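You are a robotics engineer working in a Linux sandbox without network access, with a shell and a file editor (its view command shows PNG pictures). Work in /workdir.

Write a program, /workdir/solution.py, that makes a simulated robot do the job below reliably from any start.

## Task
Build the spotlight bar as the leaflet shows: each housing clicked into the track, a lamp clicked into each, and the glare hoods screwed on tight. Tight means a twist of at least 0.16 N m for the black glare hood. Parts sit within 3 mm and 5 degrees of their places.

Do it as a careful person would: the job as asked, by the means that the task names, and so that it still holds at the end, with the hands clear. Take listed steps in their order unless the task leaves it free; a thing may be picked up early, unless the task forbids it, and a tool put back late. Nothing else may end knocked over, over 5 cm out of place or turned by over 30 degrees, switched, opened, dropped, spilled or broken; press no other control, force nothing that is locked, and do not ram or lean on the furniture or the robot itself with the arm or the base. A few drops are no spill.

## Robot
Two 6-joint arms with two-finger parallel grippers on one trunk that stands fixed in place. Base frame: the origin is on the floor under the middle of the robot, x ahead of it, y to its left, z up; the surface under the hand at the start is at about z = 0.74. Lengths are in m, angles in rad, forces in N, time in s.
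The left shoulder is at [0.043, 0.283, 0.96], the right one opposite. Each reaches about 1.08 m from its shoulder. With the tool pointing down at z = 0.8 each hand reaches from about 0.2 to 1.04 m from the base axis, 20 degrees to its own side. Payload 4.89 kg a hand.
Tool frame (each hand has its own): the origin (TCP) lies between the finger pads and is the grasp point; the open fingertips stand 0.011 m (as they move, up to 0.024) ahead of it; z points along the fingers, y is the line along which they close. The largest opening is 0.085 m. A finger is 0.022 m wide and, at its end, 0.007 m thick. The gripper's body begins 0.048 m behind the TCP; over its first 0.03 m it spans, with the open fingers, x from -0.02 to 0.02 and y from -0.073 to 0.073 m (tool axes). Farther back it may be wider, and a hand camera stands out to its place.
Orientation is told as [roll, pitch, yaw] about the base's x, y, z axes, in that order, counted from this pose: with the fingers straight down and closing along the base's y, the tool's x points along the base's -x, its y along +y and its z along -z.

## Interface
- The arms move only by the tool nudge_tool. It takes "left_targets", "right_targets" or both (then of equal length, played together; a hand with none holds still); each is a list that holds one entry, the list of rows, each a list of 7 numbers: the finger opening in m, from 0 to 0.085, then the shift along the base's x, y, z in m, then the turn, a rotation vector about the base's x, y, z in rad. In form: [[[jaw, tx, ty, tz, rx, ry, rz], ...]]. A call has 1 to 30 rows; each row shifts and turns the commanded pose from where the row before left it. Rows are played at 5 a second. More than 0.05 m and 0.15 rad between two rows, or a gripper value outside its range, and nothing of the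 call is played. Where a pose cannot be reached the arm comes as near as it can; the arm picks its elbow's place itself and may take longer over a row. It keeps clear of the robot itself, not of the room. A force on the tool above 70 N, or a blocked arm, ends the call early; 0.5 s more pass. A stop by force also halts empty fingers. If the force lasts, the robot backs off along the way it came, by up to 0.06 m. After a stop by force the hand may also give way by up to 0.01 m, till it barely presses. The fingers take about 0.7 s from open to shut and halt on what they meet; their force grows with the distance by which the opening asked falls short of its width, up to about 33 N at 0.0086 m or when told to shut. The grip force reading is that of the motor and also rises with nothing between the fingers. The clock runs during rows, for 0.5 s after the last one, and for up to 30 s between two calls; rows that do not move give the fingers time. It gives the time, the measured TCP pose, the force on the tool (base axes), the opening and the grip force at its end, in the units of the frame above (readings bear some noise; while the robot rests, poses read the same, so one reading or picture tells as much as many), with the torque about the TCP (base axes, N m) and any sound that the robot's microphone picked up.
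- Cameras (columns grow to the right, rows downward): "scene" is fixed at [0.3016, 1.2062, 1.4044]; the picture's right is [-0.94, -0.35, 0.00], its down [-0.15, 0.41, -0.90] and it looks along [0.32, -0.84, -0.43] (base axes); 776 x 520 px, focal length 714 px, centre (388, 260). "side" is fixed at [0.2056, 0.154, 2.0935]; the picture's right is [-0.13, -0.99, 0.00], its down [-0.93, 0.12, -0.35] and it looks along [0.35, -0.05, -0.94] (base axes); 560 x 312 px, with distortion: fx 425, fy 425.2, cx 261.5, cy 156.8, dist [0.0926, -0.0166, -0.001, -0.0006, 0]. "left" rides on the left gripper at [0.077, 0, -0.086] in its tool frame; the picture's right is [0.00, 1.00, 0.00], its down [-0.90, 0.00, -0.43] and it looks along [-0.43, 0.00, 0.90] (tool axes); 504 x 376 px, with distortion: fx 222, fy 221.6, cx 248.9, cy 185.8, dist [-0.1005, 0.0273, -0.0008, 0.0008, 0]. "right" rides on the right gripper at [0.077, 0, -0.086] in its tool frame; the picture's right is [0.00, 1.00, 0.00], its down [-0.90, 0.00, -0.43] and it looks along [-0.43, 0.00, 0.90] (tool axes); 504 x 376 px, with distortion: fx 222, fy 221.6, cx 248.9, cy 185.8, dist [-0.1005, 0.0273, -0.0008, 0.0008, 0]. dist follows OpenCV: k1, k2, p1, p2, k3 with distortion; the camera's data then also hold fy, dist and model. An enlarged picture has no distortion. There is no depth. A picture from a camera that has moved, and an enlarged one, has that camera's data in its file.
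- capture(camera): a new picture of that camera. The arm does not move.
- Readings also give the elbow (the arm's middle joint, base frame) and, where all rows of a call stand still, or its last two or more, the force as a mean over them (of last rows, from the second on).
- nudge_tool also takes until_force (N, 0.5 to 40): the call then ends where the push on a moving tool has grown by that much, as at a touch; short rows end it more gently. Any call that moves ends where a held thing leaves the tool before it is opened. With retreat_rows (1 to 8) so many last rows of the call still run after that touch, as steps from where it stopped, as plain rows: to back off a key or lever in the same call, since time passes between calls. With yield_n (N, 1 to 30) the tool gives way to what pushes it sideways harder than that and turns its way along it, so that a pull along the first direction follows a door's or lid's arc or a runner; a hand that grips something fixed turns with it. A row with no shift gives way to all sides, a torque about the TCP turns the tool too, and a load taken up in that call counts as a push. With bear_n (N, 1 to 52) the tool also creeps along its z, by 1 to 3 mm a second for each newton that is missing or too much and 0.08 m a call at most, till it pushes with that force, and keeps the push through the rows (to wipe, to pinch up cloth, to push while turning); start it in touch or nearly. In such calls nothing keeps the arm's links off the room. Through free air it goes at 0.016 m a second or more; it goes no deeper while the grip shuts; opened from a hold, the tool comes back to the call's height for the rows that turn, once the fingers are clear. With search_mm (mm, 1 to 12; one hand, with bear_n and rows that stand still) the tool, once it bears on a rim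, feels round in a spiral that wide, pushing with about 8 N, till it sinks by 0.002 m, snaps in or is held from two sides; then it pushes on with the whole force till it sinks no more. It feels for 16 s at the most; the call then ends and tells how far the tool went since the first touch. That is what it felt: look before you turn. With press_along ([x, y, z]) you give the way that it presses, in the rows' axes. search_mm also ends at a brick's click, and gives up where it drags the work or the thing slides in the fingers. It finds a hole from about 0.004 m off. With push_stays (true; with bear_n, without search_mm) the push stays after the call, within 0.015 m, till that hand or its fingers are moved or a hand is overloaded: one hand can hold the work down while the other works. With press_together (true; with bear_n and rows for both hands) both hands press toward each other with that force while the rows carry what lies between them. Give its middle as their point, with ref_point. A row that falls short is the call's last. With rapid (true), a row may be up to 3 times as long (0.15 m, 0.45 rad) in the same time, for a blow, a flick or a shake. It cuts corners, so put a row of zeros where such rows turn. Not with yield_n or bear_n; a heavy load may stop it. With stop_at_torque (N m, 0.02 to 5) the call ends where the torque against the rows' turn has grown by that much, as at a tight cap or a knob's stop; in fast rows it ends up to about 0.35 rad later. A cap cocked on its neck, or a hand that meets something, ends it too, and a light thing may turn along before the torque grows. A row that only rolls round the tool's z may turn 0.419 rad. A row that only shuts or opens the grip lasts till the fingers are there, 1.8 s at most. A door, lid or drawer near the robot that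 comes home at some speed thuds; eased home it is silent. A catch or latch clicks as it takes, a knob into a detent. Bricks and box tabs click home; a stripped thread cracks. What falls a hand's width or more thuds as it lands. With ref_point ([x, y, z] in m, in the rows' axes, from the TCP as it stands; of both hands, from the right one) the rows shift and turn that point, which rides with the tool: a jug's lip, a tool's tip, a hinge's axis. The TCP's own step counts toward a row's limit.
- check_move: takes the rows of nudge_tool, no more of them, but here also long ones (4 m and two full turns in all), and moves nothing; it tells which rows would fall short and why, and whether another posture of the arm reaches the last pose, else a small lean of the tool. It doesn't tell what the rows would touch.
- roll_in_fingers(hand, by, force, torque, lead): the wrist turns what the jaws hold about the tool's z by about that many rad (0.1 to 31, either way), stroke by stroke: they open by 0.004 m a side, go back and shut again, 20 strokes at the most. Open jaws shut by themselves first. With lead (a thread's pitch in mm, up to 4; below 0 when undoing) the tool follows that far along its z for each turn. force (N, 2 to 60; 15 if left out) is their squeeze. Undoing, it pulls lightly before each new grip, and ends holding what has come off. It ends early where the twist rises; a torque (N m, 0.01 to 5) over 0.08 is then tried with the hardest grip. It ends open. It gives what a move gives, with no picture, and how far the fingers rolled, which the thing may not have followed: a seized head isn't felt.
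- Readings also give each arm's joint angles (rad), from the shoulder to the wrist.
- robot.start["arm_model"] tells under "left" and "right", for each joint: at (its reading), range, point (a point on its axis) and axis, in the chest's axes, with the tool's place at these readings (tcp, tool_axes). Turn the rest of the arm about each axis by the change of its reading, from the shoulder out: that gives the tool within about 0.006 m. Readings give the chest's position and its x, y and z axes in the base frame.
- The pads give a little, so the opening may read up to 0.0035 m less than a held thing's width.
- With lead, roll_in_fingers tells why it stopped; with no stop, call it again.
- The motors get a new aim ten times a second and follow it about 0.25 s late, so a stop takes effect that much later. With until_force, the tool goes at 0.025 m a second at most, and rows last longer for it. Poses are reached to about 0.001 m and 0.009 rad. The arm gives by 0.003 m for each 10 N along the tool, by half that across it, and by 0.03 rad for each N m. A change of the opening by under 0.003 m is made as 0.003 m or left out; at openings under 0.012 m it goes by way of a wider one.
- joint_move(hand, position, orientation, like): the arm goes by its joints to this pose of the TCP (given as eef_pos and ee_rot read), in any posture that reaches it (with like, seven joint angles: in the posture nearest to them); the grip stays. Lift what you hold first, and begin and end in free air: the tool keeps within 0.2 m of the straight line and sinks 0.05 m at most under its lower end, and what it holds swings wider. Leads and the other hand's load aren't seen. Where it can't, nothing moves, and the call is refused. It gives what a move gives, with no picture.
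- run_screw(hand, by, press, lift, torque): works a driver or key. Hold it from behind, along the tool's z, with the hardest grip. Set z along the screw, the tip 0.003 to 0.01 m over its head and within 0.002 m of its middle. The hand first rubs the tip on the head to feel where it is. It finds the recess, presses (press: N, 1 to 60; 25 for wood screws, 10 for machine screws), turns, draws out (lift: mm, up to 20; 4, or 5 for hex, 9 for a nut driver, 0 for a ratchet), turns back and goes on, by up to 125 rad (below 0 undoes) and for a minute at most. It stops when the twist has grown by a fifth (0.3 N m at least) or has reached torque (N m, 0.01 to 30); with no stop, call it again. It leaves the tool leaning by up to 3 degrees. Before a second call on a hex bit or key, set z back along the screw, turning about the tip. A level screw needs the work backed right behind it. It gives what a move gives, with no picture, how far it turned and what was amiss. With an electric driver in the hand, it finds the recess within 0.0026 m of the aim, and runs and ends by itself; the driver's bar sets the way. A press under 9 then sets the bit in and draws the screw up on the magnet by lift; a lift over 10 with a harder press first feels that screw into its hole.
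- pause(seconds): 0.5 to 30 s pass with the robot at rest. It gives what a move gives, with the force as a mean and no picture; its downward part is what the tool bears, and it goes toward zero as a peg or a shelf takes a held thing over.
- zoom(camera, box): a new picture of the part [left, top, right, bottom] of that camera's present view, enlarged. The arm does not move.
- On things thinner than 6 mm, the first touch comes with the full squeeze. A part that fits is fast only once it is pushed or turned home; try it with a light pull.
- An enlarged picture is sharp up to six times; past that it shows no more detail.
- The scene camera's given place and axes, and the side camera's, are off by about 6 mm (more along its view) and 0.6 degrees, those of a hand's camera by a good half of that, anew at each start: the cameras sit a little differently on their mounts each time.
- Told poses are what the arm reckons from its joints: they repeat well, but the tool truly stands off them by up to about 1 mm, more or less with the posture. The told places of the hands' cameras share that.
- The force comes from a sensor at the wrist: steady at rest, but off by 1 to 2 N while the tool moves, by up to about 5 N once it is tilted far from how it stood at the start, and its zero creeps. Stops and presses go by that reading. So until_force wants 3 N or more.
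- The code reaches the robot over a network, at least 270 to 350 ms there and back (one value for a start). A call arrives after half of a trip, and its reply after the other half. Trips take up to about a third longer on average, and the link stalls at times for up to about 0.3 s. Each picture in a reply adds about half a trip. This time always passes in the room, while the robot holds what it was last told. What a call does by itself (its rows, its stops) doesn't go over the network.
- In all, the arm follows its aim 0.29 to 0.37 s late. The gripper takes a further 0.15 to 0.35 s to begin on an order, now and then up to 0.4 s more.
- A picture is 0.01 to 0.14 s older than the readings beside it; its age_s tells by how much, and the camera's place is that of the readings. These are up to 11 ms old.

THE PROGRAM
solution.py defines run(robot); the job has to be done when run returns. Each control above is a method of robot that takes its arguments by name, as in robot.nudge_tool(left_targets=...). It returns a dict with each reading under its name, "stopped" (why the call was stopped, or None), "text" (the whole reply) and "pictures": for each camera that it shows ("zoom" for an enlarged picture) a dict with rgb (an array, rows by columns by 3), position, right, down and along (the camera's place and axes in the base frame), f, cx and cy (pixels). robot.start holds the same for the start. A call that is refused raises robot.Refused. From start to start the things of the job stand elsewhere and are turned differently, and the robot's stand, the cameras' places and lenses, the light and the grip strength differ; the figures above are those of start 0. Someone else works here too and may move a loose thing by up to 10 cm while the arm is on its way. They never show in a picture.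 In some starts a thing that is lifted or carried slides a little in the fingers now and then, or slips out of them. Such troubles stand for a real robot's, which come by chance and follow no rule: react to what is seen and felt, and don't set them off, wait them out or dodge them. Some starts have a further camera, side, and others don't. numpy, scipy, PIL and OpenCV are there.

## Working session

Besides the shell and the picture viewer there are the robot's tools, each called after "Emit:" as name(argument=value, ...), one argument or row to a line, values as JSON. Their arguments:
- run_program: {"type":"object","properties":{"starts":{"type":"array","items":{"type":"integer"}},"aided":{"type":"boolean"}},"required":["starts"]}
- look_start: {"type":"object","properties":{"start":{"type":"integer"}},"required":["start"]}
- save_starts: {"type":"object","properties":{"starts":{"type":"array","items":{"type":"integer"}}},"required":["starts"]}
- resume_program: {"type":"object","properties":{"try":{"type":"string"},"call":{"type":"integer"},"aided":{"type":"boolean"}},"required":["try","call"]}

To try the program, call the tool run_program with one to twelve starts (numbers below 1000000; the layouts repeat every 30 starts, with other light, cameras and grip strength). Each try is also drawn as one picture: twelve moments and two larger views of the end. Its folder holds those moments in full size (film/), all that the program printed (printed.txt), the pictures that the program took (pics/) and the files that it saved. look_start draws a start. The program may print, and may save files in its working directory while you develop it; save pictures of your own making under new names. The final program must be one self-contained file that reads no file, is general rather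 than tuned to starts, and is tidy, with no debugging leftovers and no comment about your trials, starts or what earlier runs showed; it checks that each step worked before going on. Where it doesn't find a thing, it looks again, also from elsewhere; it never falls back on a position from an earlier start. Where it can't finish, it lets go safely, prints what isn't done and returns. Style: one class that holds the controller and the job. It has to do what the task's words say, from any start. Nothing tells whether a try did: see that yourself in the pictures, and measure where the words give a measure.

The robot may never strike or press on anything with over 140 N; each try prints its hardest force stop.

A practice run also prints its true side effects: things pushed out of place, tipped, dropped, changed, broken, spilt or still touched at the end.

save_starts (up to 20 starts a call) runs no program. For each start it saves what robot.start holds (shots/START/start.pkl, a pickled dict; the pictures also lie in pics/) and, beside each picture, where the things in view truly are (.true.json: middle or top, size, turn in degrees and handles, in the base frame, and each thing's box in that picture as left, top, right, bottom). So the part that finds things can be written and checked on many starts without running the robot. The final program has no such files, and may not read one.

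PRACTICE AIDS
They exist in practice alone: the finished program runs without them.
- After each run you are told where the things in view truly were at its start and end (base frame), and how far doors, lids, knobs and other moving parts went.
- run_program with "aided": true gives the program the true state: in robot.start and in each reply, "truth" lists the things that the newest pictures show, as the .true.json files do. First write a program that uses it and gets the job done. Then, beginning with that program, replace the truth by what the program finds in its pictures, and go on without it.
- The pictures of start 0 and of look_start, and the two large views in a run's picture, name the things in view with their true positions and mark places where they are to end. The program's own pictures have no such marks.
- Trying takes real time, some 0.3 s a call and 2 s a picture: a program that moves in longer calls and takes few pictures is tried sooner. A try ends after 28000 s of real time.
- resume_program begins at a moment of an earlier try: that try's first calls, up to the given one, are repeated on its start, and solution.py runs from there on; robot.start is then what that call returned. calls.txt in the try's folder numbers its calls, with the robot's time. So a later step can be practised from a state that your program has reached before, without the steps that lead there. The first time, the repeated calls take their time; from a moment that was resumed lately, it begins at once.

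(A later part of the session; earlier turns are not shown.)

```bash
cd /workdir && cat src/g_job.py
```

```text
    # ------------------------------------------------------------------ handling a part

    def go(self, hand, goal):
        if not self.travel(hand, goal):
            raise Trouble("the arm didn't get there")

    def settle(self, hand, goal, tip=np.zeros(3)):
        """Brings the tool to a pose, with care for where this point of it comes to stand."""
        if not self.slide(hand, goal, until_force=8):
            raise Trouble("the hand met something")
        for _ in range(2):
            off = carry(goal, tip) - carry(self.tool(hand), tip)
            if np.linalg.norm(off[:2]) > 0.0007:
                self.slide(hand, shifted(self.tool(hand), 0.8 * off))

    def lower(self, hand, by, force):
        """Goes straight down until it touches; tells whether it did."""
        self.slide(hand, shifted(self.tool(hand), -Z * by), 0.004, until_force=force)
        return bool(self.now["stopped"])

    def shut_on(self, hand, thing):
        self.set_jaw(hand, 2 * thing.shape.radius - 0.011)
        if not self.is_holding(hand, thing):
            raise Trouble(f"the fingers didn't get the {thing.kind}")

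    def check_neighbours(self, view):
        """Makes sure that the loose things in plain view are still where they were."""
        for thing in [thing for kind in STEPS for thing in self.loose(kind)]:
            if np.linalg.norm(centre(thing) - view.tool[:3, 3]) < 0.22:
                match = self.match(thing, view, 0.001, self.things)
                if match and len(match.good) > 40 and self.best_views(thing, [view]) and self.confirm(thing, [view]) < 0.5:
                    raise Trouble(f"a {thing.kind} isn't where it was")

    def pick(self, thing, hand, lean, pose, opening):
        """Takes a thing off the table."""
        self.attempt, self.jaw[hand] = (hand, pose), opening
        self.make_way(hand)
        for _ in range(3):
            self.go(hand, shifted(pose, Z * HOVER))
            view, planned = self.look(hand), pose
            if self.confirm(thing, [view]) < FOUND:
                raise Trouble(f"the {thing.kind} isn't where it was")
            pose = min(self.grips(thing, lean), key=lambda option: angle_between(option, planned), default=None)
            if pose is None or np.linalg.norm(pose[:3, 3] - planned[:3, 3]) < 0.006:
                break
        self.check_neighbours(view)
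        grip = pose is not None and self.best_grip(hand, thing, [pose])
        if not grip:
            raise Trouble(f"there is no room to take the {thing.kind}")
        self.jaw[hand] = grip[2]
        self.settle(hand, shifted(pose, Z * 0.05))
        if self.lower(hand, self.tool(hand)[2, 3] - pose[2, 3], 5):
            raise Trouble(f"the fingers met something on their way to the {thing.kind}")
        self.shut_on(hand, thing)
        thing.in_hand = inverse(self.tool(hand)) @ thing.pose
        thing.in_hand[1, 3] -= carry(thing.in_hand, Z * thing.shape.grip)[1]
        self.things.remove(thing)
        self.held[hand] = thing
        if not self.rise(hand, HOVER):
            raise Trouble(f"the {thing.kind} didn't come up")

    def measure_load(self, hand, view, hiding=()):
        """Finds how the part sits in the fingers now; it is taken to have slid only if the picture says so."""
        thing, axes = self.held[hand], view.tool[:3, :3]
        expected, axis = view.tool @ thing.in_hand, axes @ thing.in_hand[:3, 2]
        probe = Thing(thing.kind, expected)
        probe.in_hand, probe.shape = thing.in_hand, HELD_SHAPES[thing.kind]
        pivot, best = carry(expected, Z * thing.shape.grip), (0.0, expected)
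        guesses = [(0.001, 0.006, 0, 0, 0.06)] + [(0.004, 0.05, sag, swing, 0.03 * (swing == 0)) for swing in
                                                  (0, -0.25, 0.25, -0.55, 0.55) for sag in (0.002, 0.01, 0.019)]
        for slip, tilt, sag, swing, bonus in guesses:
            spin, slack = turn(axes[:, 1] * swing), np.zeros((6, 6))
            probe.pose = frame(pivot - spin @ pivot + sag * axes[:, 2], spin) @ expected
            slack[:3, :3] = axes * [slip, 0.0008, slip]
            slack[3:, 3:] = np.transpose([tilt * axes[:, 1], 0.12 * spin @ axis, 0.008 * np.cross(spin @ axis, axes[:, 1])])
            share = self.fit([probe], [view], slack, (10, 7, 4, 2.5, 1.5, 1, 0.7)[2 * (sag == 0):], hiding)
            best = max(best, (share + bonus, probe.pose), key=lambda entry: entry[0])
            if best[0] > 0.97:
                break
        if best[0] < FOUND:
            raise Trouble(f"the {thing.kind} isn't in the fingers as it was")
        thing.pose, thing.in_hand = best[1], inverse(view.tool) @ best[1]

    def look_at_load(self, hand, also=()):
        """An enlarged picture of the held part's telling edges, and of these places."""
        thing = self.held[hand]
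        places = carry(self.tool(hand) @ thing.in_hand, HELD_SHAPES[thing.kind].edges[:, :3])
        return self.look(hand, np.vstack([places, *also]), 0.012)

    def let_go(self, hand):
        """Opens the fingers and takes the hand up and away."""
        thing = self.held[hand]
        thing.pose, thing.in_hand, thing.troubles, self.held[hand] = self.tool(hand) @ thing.in_hand, None, 0, None
        self.set_jaw(hand, 2 * thing.shape.radius + 0.014)
        self.things.append(thing)
        self.rise(hand, HOVER)

    def set_down(self, hand, seats):
        """Sets the held part down at a free spot, if it can be where it is easy to take up again."""
        thing = self.held[hand]
        found = self.best_set_down(hand, thing, thing.in_hand, seats) or self.best_set_down(hand, thing, thing.in_hand, ())
        if not found:
            raise Trouble(f"there is no place to set the {thing.kind} down")
        self.go(hand, shifted(found[1], Z * HOVER))
        self.settle(hand, shifted(found[1], Z * 0.03))
        self.lower(hand, 0.036, 4)
        self.let_go(hand)

    # ------------------------------------------------------------------ building a part in

    def sight_bar(self, view, sideways):
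        start = self.track.pose
        reaches = (10, 6, 4, 2.5, 1.5, 1, 0.7) if sideways > 0.003 else (2.5, 1.5, 1, 0.7)
        if self.fit(self.built(), [view], (sideways, 0.0003, 0.001, 4 * sideways), reaches, self.things) < 0.55:
            self.put(self.track, start)
            raise Trouble("the track isn't where it was")

    def aim(self, hand, seat):
        """The tool's pose, nearest to its present one, that holds the part in its seat."""
        thing, tool = self.held[hand], self.tool(hand)
        home = self.home(thing.kind, seat)
        across = (inverse(home) @ tool @ thing.in_hand)[:3, 0]
        spin = np.arctan2(across[1], across[0])
        return spun(home, np.pi * np.round(spin / np.pi) if thing.kind == "housing" else spin) @ inverse(thing.in_hand)

    def height_left(self, hand, seat):
        """How far the held part stands above its home."""
        thing = self.held[hand]
        return (inverse(self.home(thing.kind, seat)) @ self.tool(hand) @ thing.in_hand)[2, 3]

    def is_in(self, hand, seat):
        return self.height_left(hand, seat) < self.held[hand].shape.catch + 0.0027 or self.has_clicked()

    def enter(self, hand, seat):
        """Lines the held part up with its seat and lowers it in, as far as it goes without force."""
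        thing = self.held[hand]
        shape = thing.shape
        mouth = carry(self.home(thing.kind, seat), [(x, 0, shape.entry) for x in (-shape.radius - 0.012, shape.radius + 0.012)])
        for offset in ((0, 0), (0, 0), (0, 1), (0, -1), (1, 0), (-1, 0)):
            self.go(hand, shifted(self.aim(hand, seat), Z * (shape.entry + HOVER)))
            self.measure_load(hand, self.look_at_load(hand))
            self.sight_bar(self.look(hand), 0.006)
            self.sight_bar(self.look(hand, mouth, 0.025), 0.001)
            goal = self.aim(hand, seat)
            if self.stance(hand, goal, self.width(hand), self.seats[seat], shape.entry) is None:
                return False
            aside = self.track.pose[:3, :2] @ offset * 0.0015
            self.settle(hand, shifted(goal, Z * (shape.entry + 0.004) + aside), thing.in_hand[:3, 3])
            self.lower(hand, shape.entry + 0.006, 6)
            if not self.is_in(hand, seat) and self.height_left(hand, seat) < shape.entry - 0.001:
                self.lower(hand, self.height_left(hand, seat) + 0.004, 14)
            if self.is_in(hand, seat):
                return True
            self.rise(hand, shape.entry + 0.02 - self.height_left(hand, seat), 0.008)
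        raise Trouble(f"the {thing.kind} doesn't go into its seat")

    def has_clicked(self):
        return "snap" in self.sounds or "click" in self.sounds

    def press_home(self, hand):
        """Presses down until a click is heard; tells whether it was."""
        for force in (28, 40):
            if not self.has_clicked():
                self.rest(hand, 7, bear_n=force, press_along=[0, 0, -1])
        return self.has_clicked()

    def build_in(self, hand, seats):
        """Puts the held part into one of these seats; a housing or a lamp is clicked in."""
        thing = self.held[hand]
        placing = thing.troubles < 2 and self.best_placing(hand, thing, thing.in_hand, seats)
        if not placing:
            return self.set_down(hand, seats)
        _, pose, seat = placing
        self.attempt, self.sounds = (hand, pose), ""
        self.make_way(hand)
        self.go(hand, shifted(pose, Z * (thing.shape.entry + HOVER)))
        if not self.enter(hand, seat):
            return self.set_down(hand, seats)
        clicked = thing.kind != "hood" and self.press_home(hand)
        self.let_go(hand)
        self.seats[seat].append(thing)
        thing.pose = shifted(self.home(thing.kind, seat), Z * thing.shape.catch)
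        if clicked:
            self.note_fast(seat)

    def note_fast(self, seat):
        thing = self.seats[seat][-1]
        thing.pose = self.home(thing.kind, seat)
        self.fast.add(thing)

    def come_over(self, hand, seat, pose, opening):
        """Brings the empty hand over a seat's top part and checks both; returns the pose as the track now asks it."""
        thing, local = self.seats[seat][-1], inverse(self.track.pose) @ pose
        self.attempt, self.jaw[hand] = (hand, pose), opening
        self.make_way(hand)
        self.go(hand, shifted(pose, Z * HOVER))
        view = self.look(hand)
        self.sight_bar(view, 0.006)
        if not self.sits(thing, [view]):
            raise Trouble(f"the {thing.kind} isn't on its seat")
        return self.track.pose @ local

    def push_in(self, seat):
        """Clicks a part in that slid in the fingers before it clicked: the fingertips push on its rim."""
        thing, opening = self.seats[seat][-1], 0.028
        rim = thing.pose @ frame(Z * thing.shape.length)
        poses = [(10 * lean, spun(rim, spin) @ frame(rotation=turn(Y * lean) @ turn(Z * np.pi) @ DOWN)
                  @ frame(-Z * fingertip(opening))) for lean in (0, 0.2) for spin in np.arange(12) * np.pi / 6]
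        plan = self.cheapest((extra + cost, hand, pose) for hand in HANDS for extra, pose in poses
                             if (cost := self.stance(hand, pose, opening, self.seats[seat])) is not None)
        if not plan:
            raise Trouble(f"no hand can push the {thing.kind} in")
        hand, self.sounds = plan[1], ""
        pose = self.come_over(hand, seat, plan[2], opening)
        self.settle(hand, shifted(pose, Z * 0.012))
        clicked = self.lower(hand, 0.016, 5) and self.press_home(hand)
        self.rise(hand, HOVER)
        if not clicked:
            raise Trouble(f"the {thing.kind} doesn't click in")
        self.note_fast(seat)

    # ------------------------------------------------------------------ screwing a hood on

    def swing(self, hand, seat):
        """The widest arc through which the hand can turn a hood clockwise, and the tool's pose at its start."""
        options, step = [], 2 * np.pi / 21
        for _, lean in LEANS[0]:
            poses = [spun(self.home("hood", seat), -step * i) @ self.grip(PARTS["hood"], lean) for i in range(21)]
            costs = 2 * [self.stance(hand, pose, HOOD_OPEN, self.seats[seat]) for pose in poses]
            for first, pose in enumerate(poses):
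                run = list(itertools.takewhile(lambda cost: cost is not None, costs[first:first + 16]))
                if len(run) > 4:
                    options.append((8 * lean - step * len(run) + 0.5 * max(run), step * (len(run) - 1), hand, pose))
            if options and self.cheapest(options)[0] < -2:
                break
        return self.cheapest(options) or (None,)

    def twist(self, hand, axis):
        """The torque on the tool about an upright axis."""
        return self.now[hand + "_torque"][2] + np.cross(self.tool(hand)[:3, 3] - axis, self.force(hand))[2]

    def roll(self, hand, axis, angle, sink=0.0, **options):
        """Turns the tool clockwise about an upright axis while it sinks; tells whether it ran without a stop."""
        count, start = int(np.ceil(abs(angle) / 0.145)), self.tool(hand)
        poses = [frame(axis - Z * sink * share, turn(-Z * angle * share)) @ frame(-axis) @ start
                 for share in np.arange(count + 1) / count]
        return self.play(hand, self.steps(poses + poses[-1:] * min(3, 30 - count)), **options)

    def draw_tight(self, hand, axis, zero):
        """Turns on in small steps until the twist is high enough; tells whether it got so."""
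        twists = [0.0]
        for count in range(10):
            self.roll(hand, axis, 0.05, 0.0003)
            twists.append(self.twist(hand, axis) - zero)
            if twists[-1] > TIGHT and twists[-2] > 0.8 * TIGHT or count > 0 and twists[-1] < 0.06:
                break
        return min(twists[-2:]) > 0.8 * TIGHT

    def tighten(self, seat):
        """Screws the hood that lies on a seat's thread down, stroke by stroke, until it is tight."""
        hood = self.seats[seat][-1]
        plan = self.cheapest(self.swing(hand, seat) for hand in HANDS)
        if not plan:
            raise Trouble("no hand can turn the hood")
        _, arc, hand, start = plan
        start = shifted(self.come_over(hand, seat, start, HOOD_OPEN), Z * 0.002)
        axis, stroke, turned = hood.pose[:3, 3], arc - 0.5, 0.0
        self.settle(hand, shifted(start, Z * 0.04))
        if self.lower(hand, self.tool(hand)[2, 3] - start[2, 3], 5):
            raise Trouble("the fingers met something on their way to the hood")
        while hood not in self.fast and turned < 2 * THREAD:
            self.settle(hand, start)
            zero = self.twist(hand, axis)
            self.shut_on(hand, hood)
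            self.rise(hand, -0.001)
            if not self.roll(hand, axis, stroke, stroke * LEAD, stop_at_torque=0.08) and self.draw_tight(hand, axis, zero):
                self.note_fast(seat)
            rolled = wrap(turn_vector(start[:3, :3] @ self.tool(hand)[:3, :3].T)[2] - arc / 2) + arc / 2
            turned += max(rolled, 0.5)
            self.set_jaw(hand, HOOD_OPEN)
            if hood not in self.fast:
                self.roll(hand, axis, -min(rolled, 4.3))
        self.rise(hand, HOVER)
        if hood not in self.fast:
            raise Trouble("the hood doesn't get tight")

    # ------------------------------------------------------------------ the job

    def next_move(self, kind, seats):
        """Builds one more part of a kind in, or brings one into a better place for that."""
        things = self.loose(kind)
        plans = [(*plan, thing) for thing in things if (plan := self.direct(thing, seats))]
        direct = bool(plans)
        plans = plans or itertools.islice(((*plan, thing) for thing in things if (plan := self.relay(thing, seats))), 1)
        plan = self.cheapest(plans)
        if not plan:
            raise Trouble(f"no {kind} can be taken")
        _, hand, lean, pose, opening, thing = plan
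        self.pick(thing, hand, lean, pose, opening)
        if direct:
            self.build_in(hand, seats)
        else:
            self.set_down(hand, seats)

    def next_step(self):
        """Does the next thing that the leaflet asks for; tells whether there was one."""
        for level, kind in enumerate(STEPS):
            for seat, parts in enumerate(self.seats):
                if len(parts) == level + 1 and parts[-1] not in self.fast:
                    (self.tighten if kind == "hood" else self.push_in)(seat)
                    return True
            if seats := [seat for seat, parts in enumerate(self.seats) if len(parts) == level]:
                if hand := next((hand for hand in HANDS if self.held[hand]), None):
                    self.build_in(hand, seats)
                else:
                    self.next_move(kind, seats)
                return True
        return False

    def get_clear(self):
        """Takes the hands up from whatever they are at; only a part that is well held comes along."""
        for hand in HANDS:
            if not self.held[hand] and self.now[hand + "_finger_force"] > 5:
                self.set_jaw(hand, min(WIDE, self.width(hand) + 0.014))
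            if self.tool(hand)[2, 3] < self.table + 0.19:
                self.rise(hand, HOVER)

    def get_bearings(self):
        """Finds everything; the first time, the cameras are calibrated on the track too."""
        views = self.look_round()
        if not self.bar_known:
            raise Trouble("the track isn't to be seen")
        if todo := [hand for hand in HANDS[::-1] if hand not in self.calibrated]:
            self.calibrated.update(hand for hand in todo if self.calibrate(hand))
            self.take_stock(views)

    def note_trouble(self, trouble):
        print(f"Looking again, since {trouble}.")
        self.failed += [self.attempt] if self.attempt else []
        self.attempt = None
        for load in filter(None, self.held.values()):
            load.troubles += 1

    def leave(self):
        """Puts down what the hands still hold, takes them clear and prints what isn't done."""
        for hand in HANDS:
            with contextlib.suppress(Trouble, self.robot.Refused):
                if self.held[hand]:
                    self.set_down(hand, ())
            with contextlib.suppress(Trouble, self.robot.Refused):
                if self.held[hand]:
                    self.lower(hand, self.tool(hand)[2, 3] - self.table - 0.02, 5)
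                    self.let_go(hand)
                self.get_clear()
                self.travel(hand, PARKED[hand])
        for kind in STEPS:
            if count := 3 - sum(thing.kind == kind for thing in self.fast):
                print(f"Not done: {count} of the 3 {kind}s not {'screwed on' if kind == 'hood' else 'clicked in'}.")

    def work(self):
        for _ in range(PATIENCE):
            try:
                self.get_clear()
                self.get_bearings()
                while self.next_step():
                    pass
                break
            except (Trouble, self.robot.Refused) as trouble:
                self.note_trouble(trouble)
        self.leave()


def run(robot):
    SpotlightBar(robot).work()
```

```bash
cd /workdir && cat tmp/devlib.py tmp/dev1.py tmp/off.py tmp/o5.py tmp/sub.py tmp/drop.py; cat tmp/mock.py
```

```text
# ====================================================================== development harness
import pickle, time, os, copy
np.set_printoptions(precision=4, suppress=True, linewidth=200)
KINDS = {'white lighting track': 'track', 'white spot housing': 'housing', 'reflector lamp': 'lamp',
         'black glare hood': 'hood', 'leaflet': 'leaflet', 'wooden lamp block': 'block'}


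def truth_things(truth):
    out = []
    for t in truth:
        k = KINDS[t['name']]; c = np.array(t['centre']); R = turn(Z * np.radians(t['yaw']))
        if k == 'housing' and t['tilt'] > 45:
            R = R @ turn(X * np.pi / 2); p = frame(c - R @ PARTS[k].middle, R); p[2, 3] = 0.7625
        elif k == 'leaflet':
            R = R @ turn(Z * np.pi / 2); p = frame(c - R @ X * 0.0965, R); p[2, 3] = 0.74
        elif k == 'block':
            p = frame([c[0], c[1], 0.74], R @ turn(Z * np.pi / 2))
        else:
            p = frame([c[0], c[1], t['foot_top_z'][0]], R)
        out.append(Thing(k, p))
    return out


class Tap:
    def __init__(s, robot, n=0):
        s._r = robot; s.start = robot.start; s.Refused = robot.Refused; s.n = n; s.log = open('tap.txt', 'a')

    def __getattr__(s, name):
        f = getattr(s._r, name)

        def g(**k):
            o = f(**k); s.n += 1
            h = k.get('hand') or k.get('camera') or ('left' if 'left_targets' in k else 'right')
            if h not in HANDS: h = 'left'
            rows = k.get(h + '_targets')
            arg = {a: b for a, b in k.items() if not a.endswith('targets')}
            if rows: arg['rows'] = (len(rows[0]), np.round(rows[0][-1][0], 4).item(), np.round(np.sum(rows[0], 0)[1:], 4).tolist())
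            extra = [l for l in o['text'].split('\n') if not l.startswith(('left_', 'right_', 'clock', 'chest')) and 'joints allow' not in l]
            if name in ('capture', 'zoom'):
                s.log.write(f"{s.n} {name} {h}\n")
            else:
                s.log.write(f"{s.n} t={o.get('clock')} {name} {h} {arg} -> p{o.get(h+'_eef_pos')} r{o.get(h+'_ee_rot')} F{o.get(h+'_contact_force')} T{o.get(h+'_torque')} w{o.get(h+'_width')} g{o.get(h+'_finger_force')} stop={o.get('stopped')} {extra}\n")
            s.log.flush()
            return o
        return g


def draw(S, view, things, hiding=()):
    im = np.ascontiguousarray(view.image.clip(0, 255).astype(np.uint8))
    for th in things:
        m = SpotlightBar.match(S, th, view, 0.0007, [t for t in list(things) + list(hiding) if t is not th])
        if m:
            for p, g in zip(m.places, m.good):
                cv2.circle(im, (int(p[0] * 16), int(p[1] * 16)), 14, (0, 255, 0) if g else (255, 0, 0), -1, cv2.LINE_AA, 4)
    return im


def picfile(d, n):
    import glob
    calls = [int(l.split()[0]) for l in open(d + '/tap.txt') if l.split()[1] in ('capture', 'zoom')]
    files = sorted((f for f in glob.glob(d + '/pics/*.png') if '/000_' not in f), key=lambda f: int(os.path.basename(f).split('_')[0]))
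    return files[len(files) - len(calls) + calls.index(n)]


class DevMixin:
    def snap(s, view, things, name):
        cv2.imwrite(f'v_{s.robot.n:03d}_{name}.png', draw(s, view, things)[..., ::-1])

    def checkpoint(s, name):
        d = {k: v for k, v in s.__dict__.items() if k not in ('robot',)}
        d['now'] = {k: v for k, v in s.now.items() if k != 'pictures'}
        names = s.__dict__.get('names', {})
        class P(pickle.Pickler):
            def persistent_id(_, o):
                if isinstance(o, Thing): return ('T', id(o), o.kind, o.pose.tolist(), None if o.in_hand is None else o.in_hand.tolist(), {k: v for k, v in vars(o).items() if k not in ('kind', 'pose', 'in_hand', 'shape')})
                if isinstance(o, np.ndarray) and o.ndim == 3 and o.shape[2] == 3 and o.size > 1e5: return ('I', names.get(id(o)), o.shape)
        P(open(f'ck_{name}.pkl', 'wb')).dump((s.robot.n, d))

    @classmethod
    def restore(cls, robot, path):
        made = {}
        class U(pickle.Unpickler):
            def persistent_load(_, p):
                if p[0] == "I":
                    f = p[1] and robot is None and picfile(os.path.dirname(path), p[1])
                    return cv2.imread(f)[..., ::-1].copy() if f else np.zeros(p[2], np.uint8)
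                if p[1] not in made:
                    made[p[1]] = t = Thing(p[2], np.array(p[3])); t.in_hand = None if p[4] is None else np.array(p[4]); vars(t).update(*p[5:6])
                return made[p[1]]
        n, d = U(open(path, 'rb')).load()
        s = cls.__new__(cls); s.__dict__.update(d); s.names = {}
        if robot is not None:
            s.robot = Tap(robot, n); s.now.update({k: v for k, v in robot.start.items() if k != 'pictures'})
        else:
            s.robot = SimpleNamespace(n=n)
        return s


class Dev(DevMixin, SpotlightBar):
    SNAP = False

    def say(s, *a):
        print(f'[{s.robot.n}]', *a)

    def confirm(s, thing, views):
        r = super().confirm(thing, views)
        if len(views) == 1: s.say('confirm', thing.kind, round(r, 2), centre(thing))
        return r

    def take_stock(s, views):
        s.views = views; s.checkpoint(f's{s.robot.n}'); s.views = None
        r = super().take_stock(views)
        s.say('stock', r, 'table', round(s.table, 4), ' '.join(f'{t.kind[:4]}{np.round(centre(t), 3).tolist()}' for t in s.things))
        pickle.dump([(t.kind, t.pose) for t in s.things], open(f'things_{s.robot.n}.pkl', 'wb'))
        return r

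    def calibrate(s, hand):
        r = super().calibrate(hand); s.say('calibrate', hand, r, s.table); return r

    def look(s, hand, *a):
        v = super().look(hand, *a); s.last_view = v
        s.__dict__.setdefault('names', {})[id(v.image)] = s.robot.n
        s.checkpoint(f'v{s.robot.n}'); return v

    def sight_bar(s, view, sideways):
        p = s.track.pose
        try: super().sight_bar(view, sideways)
        finally:
            d = inverse(p) @ s.track.pose
            s.say('bar', np.round(d[:3, 3] * 1000, 1), round(turn_vector(d[:3, :3])[2], 4), 'share', round(s.share, 2))
            if s.SNAP: s.snap(view, s.built(), 'bar')

    def fit(s, *a, **k):
        s.share = super().fit(*a, **k); s.shares = getattr(s, 'shares', [])[-8:] + [round(float(s.share), 2)]; return s.share

    def sits(s, thing, views):
        r = super().sits(thing, views); s.say('sits', thing.kind, r, round(s.share, 2)); return r

    def measure_load(s, hand, view, hiding=()):
        th = s.held[hand]; p = th.in_hand; s.shares = []
        try: super().measure_load(hand, view, hiding)
        finally:
            d = inverse(p) @ th.in_hand
            s.say('load', th.kind, np.round(d[:3, 3] * 1000, 1), np.round(turn_vector(d[:3, :3]), 3), s.shares)
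            if s.SNAP:
                pr = Thing(th.kind, view.tool @ th.in_hand); pr.in_hand, pr.shape = th.in_hand, HELD_SHAPES[th.kind]
                s.snap(view, [pr], 'load')

    def pick(s, thing, hand, lean, pose, opening):
        s.say('PICK', thing.kind, hand, round(lean, 2), pose[:3, 3], round(opening, 3)); return super().pick(thing, hand, lean, pose, opening)

    def set_down(s, hand, seats):
        s.say('SET DOWN'); return super().set_down(hand, seats)

    def height_left(s, hand, seat):
        h = super().height_left(hand, seat)
        if getattr(s, 'said', None) != s.robot.n: s.say('left', round(h * 1000, 1), s.force(hand)); s.said = s.robot.n
        return h

    def press_home(s, hand):
        n = s.robot.n; r = super().press_home(hand); s.say('press', r, s.robot.n - n, s.force(hand)); return r

    def push_in(s, seat):
        s.say('PUSH IN', seat); return super().push_in(seat)

    def tighten(s, seat):
        s.say('TIGHTEN', seat); s.total = 0; return super().tighten(seat)

    def roll(s, hand, axis, angle, sink=0.0, **k):
        a = s.tool(hand); r = super().roll(hand, axis, angle, sink, **k)
        if angle > 0:
            s.total += wrap(turn_vector(a[:3, :3] @ s.tool(hand)[:3, :3].T)[2] - angle / 2) + angle / 2
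            s.say('roll', round(angle, 2), 'total', round(s.total, 2), 'twist', round(s.twist(hand, axis), 3), s.force(hand))
        return r

    def next_step(s):
        s.checkpoint(s.robot.n)
        return super().next_step()

    def get_clear(s):
        return super().get_clear()

    def note_trouble(s, t):
        s.say('RECOVER'); super().note_trouble(t); s.checkpoint(f'{s.robot.n}_r')


def run(robot):
    import io, contextlib
    buf = io.StringIO(); t0 = time.time()
    S = Dev(Tap(robot))
    try:
        with contextlib.redirect_stdout(buf): S.work()
    finally:
        open('log.txt', 'w').write(buf.getvalue())
        L = buf.getvalue().splitlines()
        print('fast', len(S.fast), 'calls', S.robot.n, 'real', round(time.time() - t0), '|', ' | '.join(l.replace('Looking again, since ', '') for l in L if not l.startswith('[') or 'PUSH' in l or 'DOWN' in l))
exec(open('/workdir/tmp/load.py').read()); exec(open('/workdir/tmp/devlib.py').read())
import sys, re, json, glob
class Off(DevMixin,SpotlightBar): pass
def rundir(r):
    return r if os.path.isdir(str(r)) else sorted(glob.glob(f'/workdir/runs/*_start{r}'))[-1]
def ck(r,name): return Off.restore(None,f'{rundir(r)}/ck_{name}.pkl')
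def oldview(S,r,n):
    """view n rebuilt from the tap log"""
    d=rundir(r); L=open(d+'/tap.txt').read().splitlines(); hand=L[n-1].split()[2]
    l=[l for l in L[:n] if f'nudge_tool {hand}' in l][-1]
    S.now[hand+'_eef_pos'],S.now[hand+'_ee_rot']=[eval(x) for x in re.search(r'-> p(\[.*?\]) r(\[.*?\])',l).groups()]
    S.now[hand+'_width']=float(re.search(r' w([\d.]+)',l).group(1))
    f=picfile(d,n); p=json.load(open(f[:-3]+'json')); p['rgb']=cv2.imread(f)[...,::-1].copy()
    return S.view(hand,p)
def drawm(S,view,things,hiding=None,scale=1):
    im=cv2.resize(view.image,None,fx=scale,fy=scale,interpolation=cv2.INTER_CUBIC)
    for th in things:
        m=S.match(th,view,0.0007,list(things)+list(S.things if hiding is None else hiding))
        if m:
            for p,g in zip((m.places+0.5)*scale-0.5,m.good):
                cv2.circle(im,(int(p[0]*16),int(p[1]*16)),18,(0,255,0) if g else (255,0,0),-1,cv2.LINE_AA,4)
    return im
def crop(S,view,th,im,scale,half=150):
    c=((S.pixels(view,carry(inverse(S.camera(view)),centre(th)))+0.5)*scale).astype(int)
    return cv2.getRectSubPix(im,(2*half,2*half),(float(c[0]),float(c[1])))
def show(ims,cols,path='/workdir/tmp/m.png'):
    h=max(i.shape[0] for i in ims); w=max(i.shape[1] for i in ims); rows=-(-len(ims)//cols)
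    out=np.zeros((rows*h,cols*w,3),np.uint8)
    for k,i in enumerate(ims): out[k//cols*h:k//cols*h+i.shape[0],k%cols*w:k%cols*w+i.shape[1]]=i
    cv2.imwrite(path,out[...,::-1])
def probe(S,view,th):
    pr=Thing(th.kind,view.tool@th.in_hand); pr.in_hand,pr.shape=th.in_hand,HELD_SHAPES[th.kind]; return pr
exec(open('/workdir/tmp/off.py').read())
def end_truth(S):
    T={}
    for L in S.truths:
        for t in L:
            if t['name'] in KINDS: T[(t['name'],tuple(np.round(t['centre'],2)))]=t
    return list(T.values())
if __name__=='__main__':
  ims=[]
  for r in (122,125,129,132,136,138,139,147):
    S=ck(r,'end'); T=end_truth(S); print('==',r)
    for kind,plan,pose in S.drops:
        c=carry(pose,PARTS[kind].middle); L=[t for t in T if KINDS[t['name']]==kind]
        if not L: print(kind,plan,"none",c); continue
        t=min(L,key=lambda t:np.linalg.norm(np.array(t['centre'][:2])-c[:2]))
        loc=carry(inverse(S.track.pose),t['centre'])*1000
        print(f"{kind} {plan} from z={c[2]-0.74:.3f} tilt {np.degrees(np.arccos(pose[2,2])):.0f} -> d={np.linalg.norm(np.array(t['centre'][:2])-c[:2]):.3f} tilt {t['tilt']} z={t['centre'][2]-0.74:.3f} track-local {loc[:2].round()}")
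        p=Thing(kind,frame(np.array(t['centre'])-PARTS[kind].middle))
        vs=[v for v in S.views if S.in_picture(v,carry(inverse(S.camera(v)),centre(p)),30) and S.unhidden(v,centre(p)[None]+Z*0.03,[])[0]]
        if vs and (t['tilt']>3 or kind=='housing'):
            v=min(vs,key=lambda v:np.linalg.norm(S.camera(v)[:3,3]-centre(p)+X*0.08)); im=crop(S,v,p,cv2.resize(v.image,None,fx=2.2,fy=2.2,interpolation=cv2.INTER_CUBIC),2.2,95)
            cv2.putText(im,f"{r} {kind[:3]} {t['tilt']}",(2,12),0,0.45,(255,0,0),1); ims.append(im)
  show(ims,8)
def sub(p,*pairs):
    s=open(p).read()
    for a,b in pairs:
        assert s.count(a)==1,(p,a,s.count(a)); s=s.replace(a,b)
    open(p,'w').write(s)


class Dev(DevMixin, SpotlightBar):
    SNAP = False

    def say(s, *a):
        print(f'[{s.robot.n}]', *a)

    def confirm(s, thing, views):
        r = super().confirm(thing, views)
        if len(views) == 1: s.say('confirm', thing.kind, round(r, 2), centre(thing))
        return r

    def take_stock(s, views):
        s.views = views; s.checkpoint(f's{s.robot.n}'); s.views = None
        r = super().take_stock(views)
        s.say('stock', r, 'table', round(s.table, 4), ' '.join(f'{t.kind[:4]}{np.round(centre(t), 3).tolist()}' for t in s.things))
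        pickle.dump([(t.kind, t.pose) for t in s.things], open(f'things_{s.robot.n}.pkl', 'wb'))
        return r

    def calibrate(s, hand):
        r = super().calibrate(hand); s.say('calibrate', hand, r, s.table); return r

    def look(s, hand, *a):
        v = super().look(hand, *a); s.last_view = v
        s.__dict__.setdefault('names', {})[id(v.image)] = s.robot.n
        s.checkpoint(f'v{s.robot.n}'); return v

    def sight_bar(s, view, sideways):
        p = s.track.pose
        try: super().sight_bar(view, sideways)
        finally:
            d = inverse(p) @ s.track.pose
            s.say('bar', np.round(d[:3, 3] * 1000, 1), round(turn_vector(d[:3, :3])[2], 4), 'share', round(s.share, 2))
            if s.SNAP: s.snap(view, s.built(), 'bar')

    def fit(s, *a, **k):
        s.share = super().fit(*a, **k); s.shares = getattr(s, 'shares', [])[-8:] + [round(float(s.share), 2)]; return s.share

    def sits(s, thing, views):
        r = super().sits(thing, views); s.say('sits', thing.kind, r, round(s.share, 2)); return r

    def measure_load(s, hand, view, hiding=()):
        th = s.held[hand]; p = th.in_hand; s.shares = []
        try: super().measure_load(hand, view, hiding)
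        finally:
            d = inverse(p) @ th.in_hand
            s.say('load', th.kind, np.round(d[:3, 3] * 1000, 1), np.round(turn_vector(d[:3, :3]), 3), s.shares)
            if s.SNAP:
                pr = Thing(th.kind, view.tool @ th.in_hand); pr.in_hand, pr.shape = th.in_hand, HELD_SHAPES[th.kind]
                s.snap(view, [pr], 'load')

    def pick(s, thing, hand, lean, pose, opening):
        s.say('PICK', thing.kind, hand, round(lean, 2), pose[:3, 3], round(opening, 3)); return super().pick(thing, hand, lean, pose, opening)

    def set_down(s, hand, seats):
        s.say('SET DOWN'); return super().set_down(hand, seats)

    def height_left(s, hand, seat):
        h = super().height_left(hand, seat)
        if getattr(s, 'said', None) != s.robot.n: s.say('left', round(h * 1000, 1), s.force(hand)); s.said = s.robot.n
        return h

    def press_home(s, hand):
        n = s.robot.n; r = super().press_home(hand); s.say('press', r, s.robot.n - n, s.force(hand)); return r

    def push_in(s, seat):
        s.say('PUSH IN', seat); return super().push_in(seat)

    def tighten(s, seat):
        s.say('TIGHTEN', seat); s.total = 0; return super().tighten(seat)

    def roll(s, hand, axis, angle, sink=0.0, **k):
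        a = s.tool(hand); r = super().roll(hand, axis, angle, sink, **k)
        if angle > 0:
            s.total += wrap(turn_vector(a[:3, :3] @ s.tool(hand)[:3, :3].T)[2] - angle / 2) + angle / 2
            s.say('roll', round(angle, 2), 'total', round(s.total, 2), 'twist', round(s.twist(hand, axis), 3), s.force(hand))
        return r

    def next_step(s):
        s.checkpoint(s.robot.n)
        return super().next_step()

    def get_clear(s):
        return super().get_clear()

    def note_trouble(s, t):
        s.say('RECOVER'); super().note_trouble(t); s.checkpoint(f'{s.robot.n}_r')


def run(robot):
    import io, contextlib
    buf = io.StringIO(); t0 = time.time()
    S = Dev(Tap(robot))
    try:
        with contextlib.redirect_stdout(buf): S.work()
    finally:
        open('log.txt', 'w').write(buf.getvalue())
        L = buf.getvalue().splitlines()
        print('fast', len(S.fast), 'calls', S.robot.n, 'real', round(time.time() - t0), '|', ' | '.join(l.replace('Looking again, since ', '') for l in L if not l.startswith('[') or 'PUSH' in l or 'DOWN' in l))


class Drop(Dev):
    plan = None

    def note(s, reply):
        if reply.get('truth'):
            T = reply['truth']; T = T['things'] if isinstance(T, dict) else T
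            s.truths.append(T)
        return super().note(reply)

    def drop(s, hand):
        th = s.held[hand]; s.held[hand] = None
        s.say('DROP', th.kind, s.plan, (s.tool(hand) @ th.in_hand)[:3, 3]); s.drops.append((th.kind, s.plan, s.tool(hand) @ th.in_hand))
        s.set_jaw(hand, 2 * th.shape.radius + 0.004); s.rest(hand, 5); s.rise(hand, 0.05)

    def build_in(s, hand, seats):
        if s.plan is None: return super().build_in(hand, seats)
        th = s.held[hand]
        _, pose, seat = s.best_placing(hand, th, th.in_hand, seats); s.used = seat
        if s.plan == 'seat':
            s.go(hand, shifted(pose, Z * (th.shape.entry + HOVER)))
            s.settle(hand, shifted(pose, Z * (th.shape.entry + s.rng.choice([0.07, 0.07, 0.04, 0.015])) + np.r_[s.rng.normal(0, 0.001, 2), 0]))
        elif s.plan == 'way':
            poses = []; s.follow = lambda h, p, **k: poses.extend(p) or True
            s.travel(hand, shifted(pose, Z * (th.shape.entry + HOVER))); del s.follow
            s.follow(hand, poses[:s.rng.integers(2, len(poses) + 1)])
        s.drop(hand)


def run(robot):
    import io, contextlib, fcntl
    with open('/workdir/tmp/counter', 'a+') as f:
        fcntl.flock(f, fcntl.LOCK_EX); f.seek(0); k = len(f.read()); f.write('x')
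    plans = [(['seat'] * 3, ['way', 'way', 'pick'], ['way'] * 3), ([None] * 3, ['seat'] * 3, ['way', 'pick', 'way']),
             ([None] * 3, [None] * 3, ['seat'] * 3), (['seat', 'seat', 'way'], ['way'] * 3, ['way'] * 3)][k % 4]
    buf = io.StringIO(); S = Drop(Tap(robot)); S.truths = []; S.drops = []; S.rng = np.random.default_rng(k)
    try:
        with contextlib.redirect_stdout(buf):
            S.get_bearings()
            for level, kind in enumerate(STEPS):
                seats = [0, 1, 2]
                for S.plan in plans[level]:
                    try:
                        n = len(S.drops); S.used = None
                        for _ in range(2):
                            free = [i for i in seats if len(S.seats[i]) <= level]
                            S.next_move(kind, free)
                            if len(S.drops) > n or len(free) > len([i for i in seats if len(S.seats[i]) <= level]): break
                        if S.used is not None: seats.remove(S.used)
                    except Trouble as e:
                        S.note_trouble(e); S.get_clear()
                        if any(S.held.values()): S.drop(next(h for h in HANDS if S.held[h]))
                        else: S.take_stock(S.survey())
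            S.truths = []; S.views = S.survey() + S.survey(True); S.checkpoint('end')
    finally:
        open('log.txt', 'w').write(buf.getvalue())
        print(k, [l for l in buf.getvalue().splitlines() if l.startswith('Look')])
exec(open('/workdir/tmp/t5.py').read().split("if __name__")[0])
class Mock(SpotlightBar):
    """kinematics only"""
    def setpose(s,h,pose):
        q=s.solve(h,pose,s.joints(h),spare=0.0)
        if q is None: s.log.append('IKFAIL'); return False
        a=np.zeros(7); a[TURNING]=q; s.now[h+'_joint angles']=a; s.now[h+'_eef_pos']=pose[:3,3].copy(); s.now[h+'_ee_rot']=Rotation.from_matrix(pose[:3,:3]@DOWN).as_euler('xyz'); return True
    def play(s,h,steps,**k):
        s.calls+=1; s.now['stopped']=None
        assert len(steps)<=30
        for st in steps:
            s.rows+=1; p=s.tool(h); assert np.linalg.norm(st[:3])<=0.05 and np.linalg.norm(st[3:])<=(0.419 if abs(st[3])+abs(st[4])==0 else 0.15),st
            if not s.setpose(h,frame(p[:3,3]+st[:3],turn(st[3:])@p[:3,:3])): break
        s.now[h+'_width']=s.jaw[h]+0.011*(s.held[h] is not None or s.jaw[h] in (0.037,))
        return True
    def look(s,h,*a): s.pics+=1; return SimpleNamespace(tool=s.tool(h))
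    def confirm(s,*a): return 1.0
    def fit(s,*a,**k): return 1.0
    def check_neighbours(s,v): pass
    def is_holding(s,*a): return True
    def measure_load(s,*a): pass
    def click_home(s,*a): return True
    def lower(s,h,by,f):
        if s.held[h]: by-=0.003
        s.slide(h,shifted(s.tool(h),-Z*by)); return False
    def pick(s,th,h,lean,pose,op):
        s.log.append(f'{th.kind[:3]}:{h[0]}{lean:.1f}{"n" if op<2*th.shape.radius+0.01 else ""}'); return super().pick(th,h,lean,pose,op)
    def set_down(s,*a): s.log.append('DOWN'); return super().set_down(*a)
    def press_home(s,*a): return True
    def sits(s,*a): return True
    def roll(s,*a,**k): super().roll(*a,**k); return not k
    def draw_tight(s,*a): return True
    def tighten(s,seat):
        p=s.cheapest(s.swing(h,seat) for h in HANDS); s.log.append('[%s%.1f/%.1f]'%(p[2][0],p[1],np.arccos(-p[3][2,2])) if p else '[none]'); super().tighten(seat)
    def travel(s,h,g):
        ok=super().travel(h,g)
        if not ok: s.log.append('NOWAY')
        return ok
LEAF=pickle.load(open('/workdir/tmp/leaf.pkl','rb')) if os.path.exists('/workdir/tmp/leaf.pkl') else {}
def setup(s):
    S=Mock(SimpleNamespace(start=pickle.load(open(f'/workdir/shots/{s}/start.pkl','rb')))); S.calls=S.pics=S.rows=0; S.log=[]
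    T=truth_of(s); S.track=next(t for t in T if t.kind=='track'); S.things=T
    if not S.known('leaflet') and s in LEAF: S.things.append(Thing('leaflet',LEAF[s]))
    return S
if __name__=='__main__':
  for s in map(int,sys.argv[1:]):
    S=setup(s); t0=time.time(); n=[len(S.known(k)) for k in ('leaflet','housing','lamp','hood','block')]
    try:
        S.survey()
        for h in HANDS[::-1]:
            p=S.pics; S.calibrate(h); S.log.append(f'cal{S.pics-p}')
        while S.next_step(): assert len(S.log)<60
        for h in HANDS: S.make_way(h)
        res='ok'
    except Trouble as e: res='TROUBLE '+str(e)
    print(s,n,res,f'{time.time()-t0:.0f}s',S.calls,S.pics,S.rows,' '.join(S.log),flush=True)
```

```bash
cd /workdir && cat tmp/load.py && cp -r src src_ctx3 && grep -h "confirm lamp" runs/019_*/log.txt | awk '{print $4}' | sort -n | tr '\n' ' ' ; echo; grep -n "confirm lamp" runs/019_start104/log.txt runs/019_start116/log.txt | head -40; python3 tmp/o5.py
```

```text
import glob
SRC=''.join(open(f).read() for f in sorted(glob.glob('/workdir/src/*.py')))
open('/tmp/sol_cat.py','w').write(SRC)
exec(compile(SRC,'/tmp/sol_cat.py','exec'))
0.57 0.6 0.64 0.69 0.69 0.69 0.72 0.72 0.74 0.75 0.75 0.75 0.75 0.76 0.78 0.78 0.78 0.8 0.8 0.8 0.81 0.81 0.81 0.81 0.81 0.81 0.81 0.81 0.81 0.82 0.82 0.82 0.82 0.82 0.82 0.82 0.82 0.82 0.82 0.82 0.82 0.82 0.82 0.84 0.84 0.84 0.85 0.85 0.85 0.85 0.85 0.85 0.85 0.86 0.86 0.86 0.86 0.86 0.88 0.88 0.88 0.88 0.89 0.92 0.94 0.95 1.0 
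runs/019_start104/log.txt:40:[115] confirm lamp 0.8 [ 0.7301 -0.2775  0.7821]
runs/019_start104/log.txt:41:[115] confirm lamp 0.8 [ 0.7301 -0.2775  0.7823]
runs/019_start104/log.txt:42:[115] confirm lamp 0.92 [ 0.6682 -0.2498  0.7821]
runs/019_start104/log.txt:49:[130] confirm lamp 0.6 [ 0.7915 -0.3057  0.7821]
runs/019_start104/log.txt:55:[181] confirm lamp 0.72 [ 0.6681 -0.2498  0.7824]
runs/019_start104/log.txt:56:[181] confirm lamp 0.72 [ 0.6679 -0.2498  0.7827]
runs/019_start104/log.txt:63:[196] confirm lamp 0.69 [ 0.7919 -0.305   0.7824]
runs/019_start104/log.txt:69:[247] confirm lamp 0.57 [ 0.7913 -0.3053  0.7825]
runs/019_start104/log.txt:75:[298] confirm lamp 0.85 [ 0.7922 -0.3057  0.7832]
runs/019_start104/log.txt:76:[298] confirm lamp 0.85 [ 0.7919 -0.3058  0.7835]
runs/019_start116/log.txt:42:[182] confirm lamp 0.86 [ 0.6488 -0.2737  0.783 ]
runs/019_start116/log.txt:43:[182] confirm lamp 0.76 [ 0.7155 -0.2594  0.7829]
runs/019_start116/log.txt:44:[182] confirm lamp 0.86 [ 0.6486 -0.2737  0.7833]
runs/019_start116/log.txt:51:[197] confirm lamp 0.85 [ 0.7151 -0.2597  0.7833]
runs/019_start116/log.txt:52:[197] confirm lamp 0.85 [ 0.715  -0.2597  0.7836]
runs/019_start116/log.txt:53:[197] confirm lamp 0.69 [ 0.7808 -0.2457  0.7828]
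runs/019_start116/log.txt:60:[212] confirm lamp 0.64 [ 0.7808 -0.2457  0.7828]
runs/019_start116/log.txt:66:[263] confirm lamp 0.85 [ 0.7816 -0.2456  0.7835]
runs/019_start116/log.txt:67:[263] confirm lamp 0.85 [ 0.7814 -0.2458  0.7839]
== 122
lamp seat from z=0.176 tilt 0 -> d=0.002 tilt 6 z=0.032 track-local [125.   1.]
lamp seat from z=0.151 tilt 0 -> d=0.001 tilt 0 z=0.105 track-local [-0.  1.]
lamp seat from z=0.205 tilt 0 -> d=0.003 tilt 0 z=0.105 track-local [-125.    2.]
hood way from z=0.208 tilt 0 -> d=0.001 tilt 0 z=0.022 track-local [  93. -101.]
hood pick from z=0.091 tilt 0 -> d=0.001 tilt 0 z=0.022 track-local [ -31. -289.]
hood way from z=0.147 tilt 0 -> d=0.055 tilt 90 z=0.025 track-local [309. -52.]
== 125
housing seat none [0.6689 0.0733 0.8325]
housing seat none [ 0.6736 -0.0519  0.8579]
housing way none [0.549  0.0041 0.9491]
lamp way none [0.6591 0.0405 0.9423]
lamp way none [ 0.6797 -0.1761  0.9447]
lamp way none [ 0.6918 -0.3407  0.9002]
hood way none [ 0.5391 -0.0691  0.9467]
hood way none [0.6916 0.0554 0.9565]
hood way none [0.5533 0.2074 0.9154]
== 129
hood seat from z=0.221 tilt 0 -> d=0.003 tilt 0 z=0.127 track-local [-125.   -0.]
hood seat from z=0.190 tilt 0 -> d=0.001 tilt 0 z=0.127 track-local [126.  -0.]
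hood seat from z=0.166 tilt 0 -> d=0.002 tilt 0 z=0.127 track-local [-0. -1.]
== 132
housing seat from z=0.092 tilt 0 -> d=0.045 tilt 85 z=0.039 track-local [-122.   42.]
housing seat from z=0.147 tilt 0 -> d=0.011 tilt 15 z=0.067 track-local [12.  1.]
lamp way from z=0.187 tilt 0 -> d=0.021 tilt 73 z=0.048 track-local [307.  84.]
lamp way from z=0.191 tilt 0 -> d=0.047 tilt 73 z=0.014 track-local [225.  61.]
lamp way from z=0.197 tilt 0 -> d=0.115 tilt 73 z=0.014 track-local [  90. -119.]
hood way from z=0.209 tilt 0 -> d=0.021 tilt 90 z=0.025 track-local [-222.   54.]
hood way from z=0.205 tilt 0 -> d=0.001 tilt 0 z=0.022 track-local [ 102. -170.]
== 136
housing seat from z=0.119 tilt 0 -> d=0.080 tilt 90 z=0.023 track-local [119.  79.]
housing seat from z=0.094 tilt 0 -> d=0.012 tilt 12 z=0.071 track-local [ 1. 11.]
housing seat from z=0.149 tilt 0 -> d=0.001 tilt 0 z=0.078 track-local [-125.    1.]
lamp way from z=0.193 tilt 0 -> d=0.001 tilt 0 z=0.023 track-local [-243.   85.]
lamp way from z=0.198 tilt 0 -> d=0.001 tilt 0 z=0.023 track-local [-218.   -4.]
lamp pick from z=0.113 tilt 0 -> d=0.000 tilt 1 z=0.042 track-local [-369.   58.]
hood way from z=0.219 tilt 0 -> d=0.064 tilt 90 z=0.025 track-local [-54. -74.]
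hood way from z=0.205 tilt 0 -> d=0.001 tilt 0 z=0.022 track-local [-125.  264.]
hood way from z=0.208 tilt 0 -> d=0.002 tilt 0 z=0.022 track-local [ 67. -66.]
== 138
lamp None from z=0.205 tilt 0 -> d=0.001 tilt 42 z=0.031 track-local [122.  -0.]
hood seat from z=0.165 tilt 0 -> d=0.002 tilt 0 z=0.127 track-local [-126.   -1.]
hood seat from z=0.220 tilt 0 -> d=0.001 tilt 0 z=0.127 track-local [-1. -1.]
hood seat from z=0.166 tilt 0 -> d=0.126 tilt 0 z=0.127 track-local [-1. -1.]
== 139
housing seat from z=0.091 tilt 0 -> d=0.001 tilt 0 z=0.061 track-local [-124.   -0.]
housing seat from z=0.116 tilt 0 -> d=0.001 tilt 0 z=0.060 track-local [ 1. -0.]
lamp way from z=0.196 tilt 0 -> d=0.099 tilt 0 z=0.031 track-local [129.   1.]
lamp way from z=0.204 tilt 0 -> d=0.003 tilt 0 z=0.031 track-local [129.   1.]
lamp pick from z=0.111 tilt 0 -> d=0.001 tilt 1 z=0.043 track-local [325. -26.]
hood way from z=0.211 tilt 0 -> d=0.101 tilt 0 z=0.022 track-local [-201. -130.]
hood way from z=0.212 tilt 0 -> d=0.000 tilt 0 z=0.022 track-local [-62. -79.]
== 147
lamp seat from z=0.205 tilt 0 -> d=0.000 tilt 16 z=0.111 track-local [-126.    1.]
lamp seat from z=0.175 tilt 0 -> d=0.002 tilt 2 z=0.031 track-local [-2.  0.]
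lamp seat from z=0.150 tilt 0 -> d=0.000 tilt 0 z=0.105 track-local [125.   0.]
hood way from z=0.207 tilt 0 -> d=0.012 tilt 0 z=0.022 track-local [-17. -90.]
hood pick from z=0.092 tilt 0 -> d=0.001 tilt 0 z=0.022 track-local [ -9. 117.]
hood way from z=0.214 tilt 0 -> d=0.000 tilt 0 z=0.022 track-local [ 52. -84.]
```

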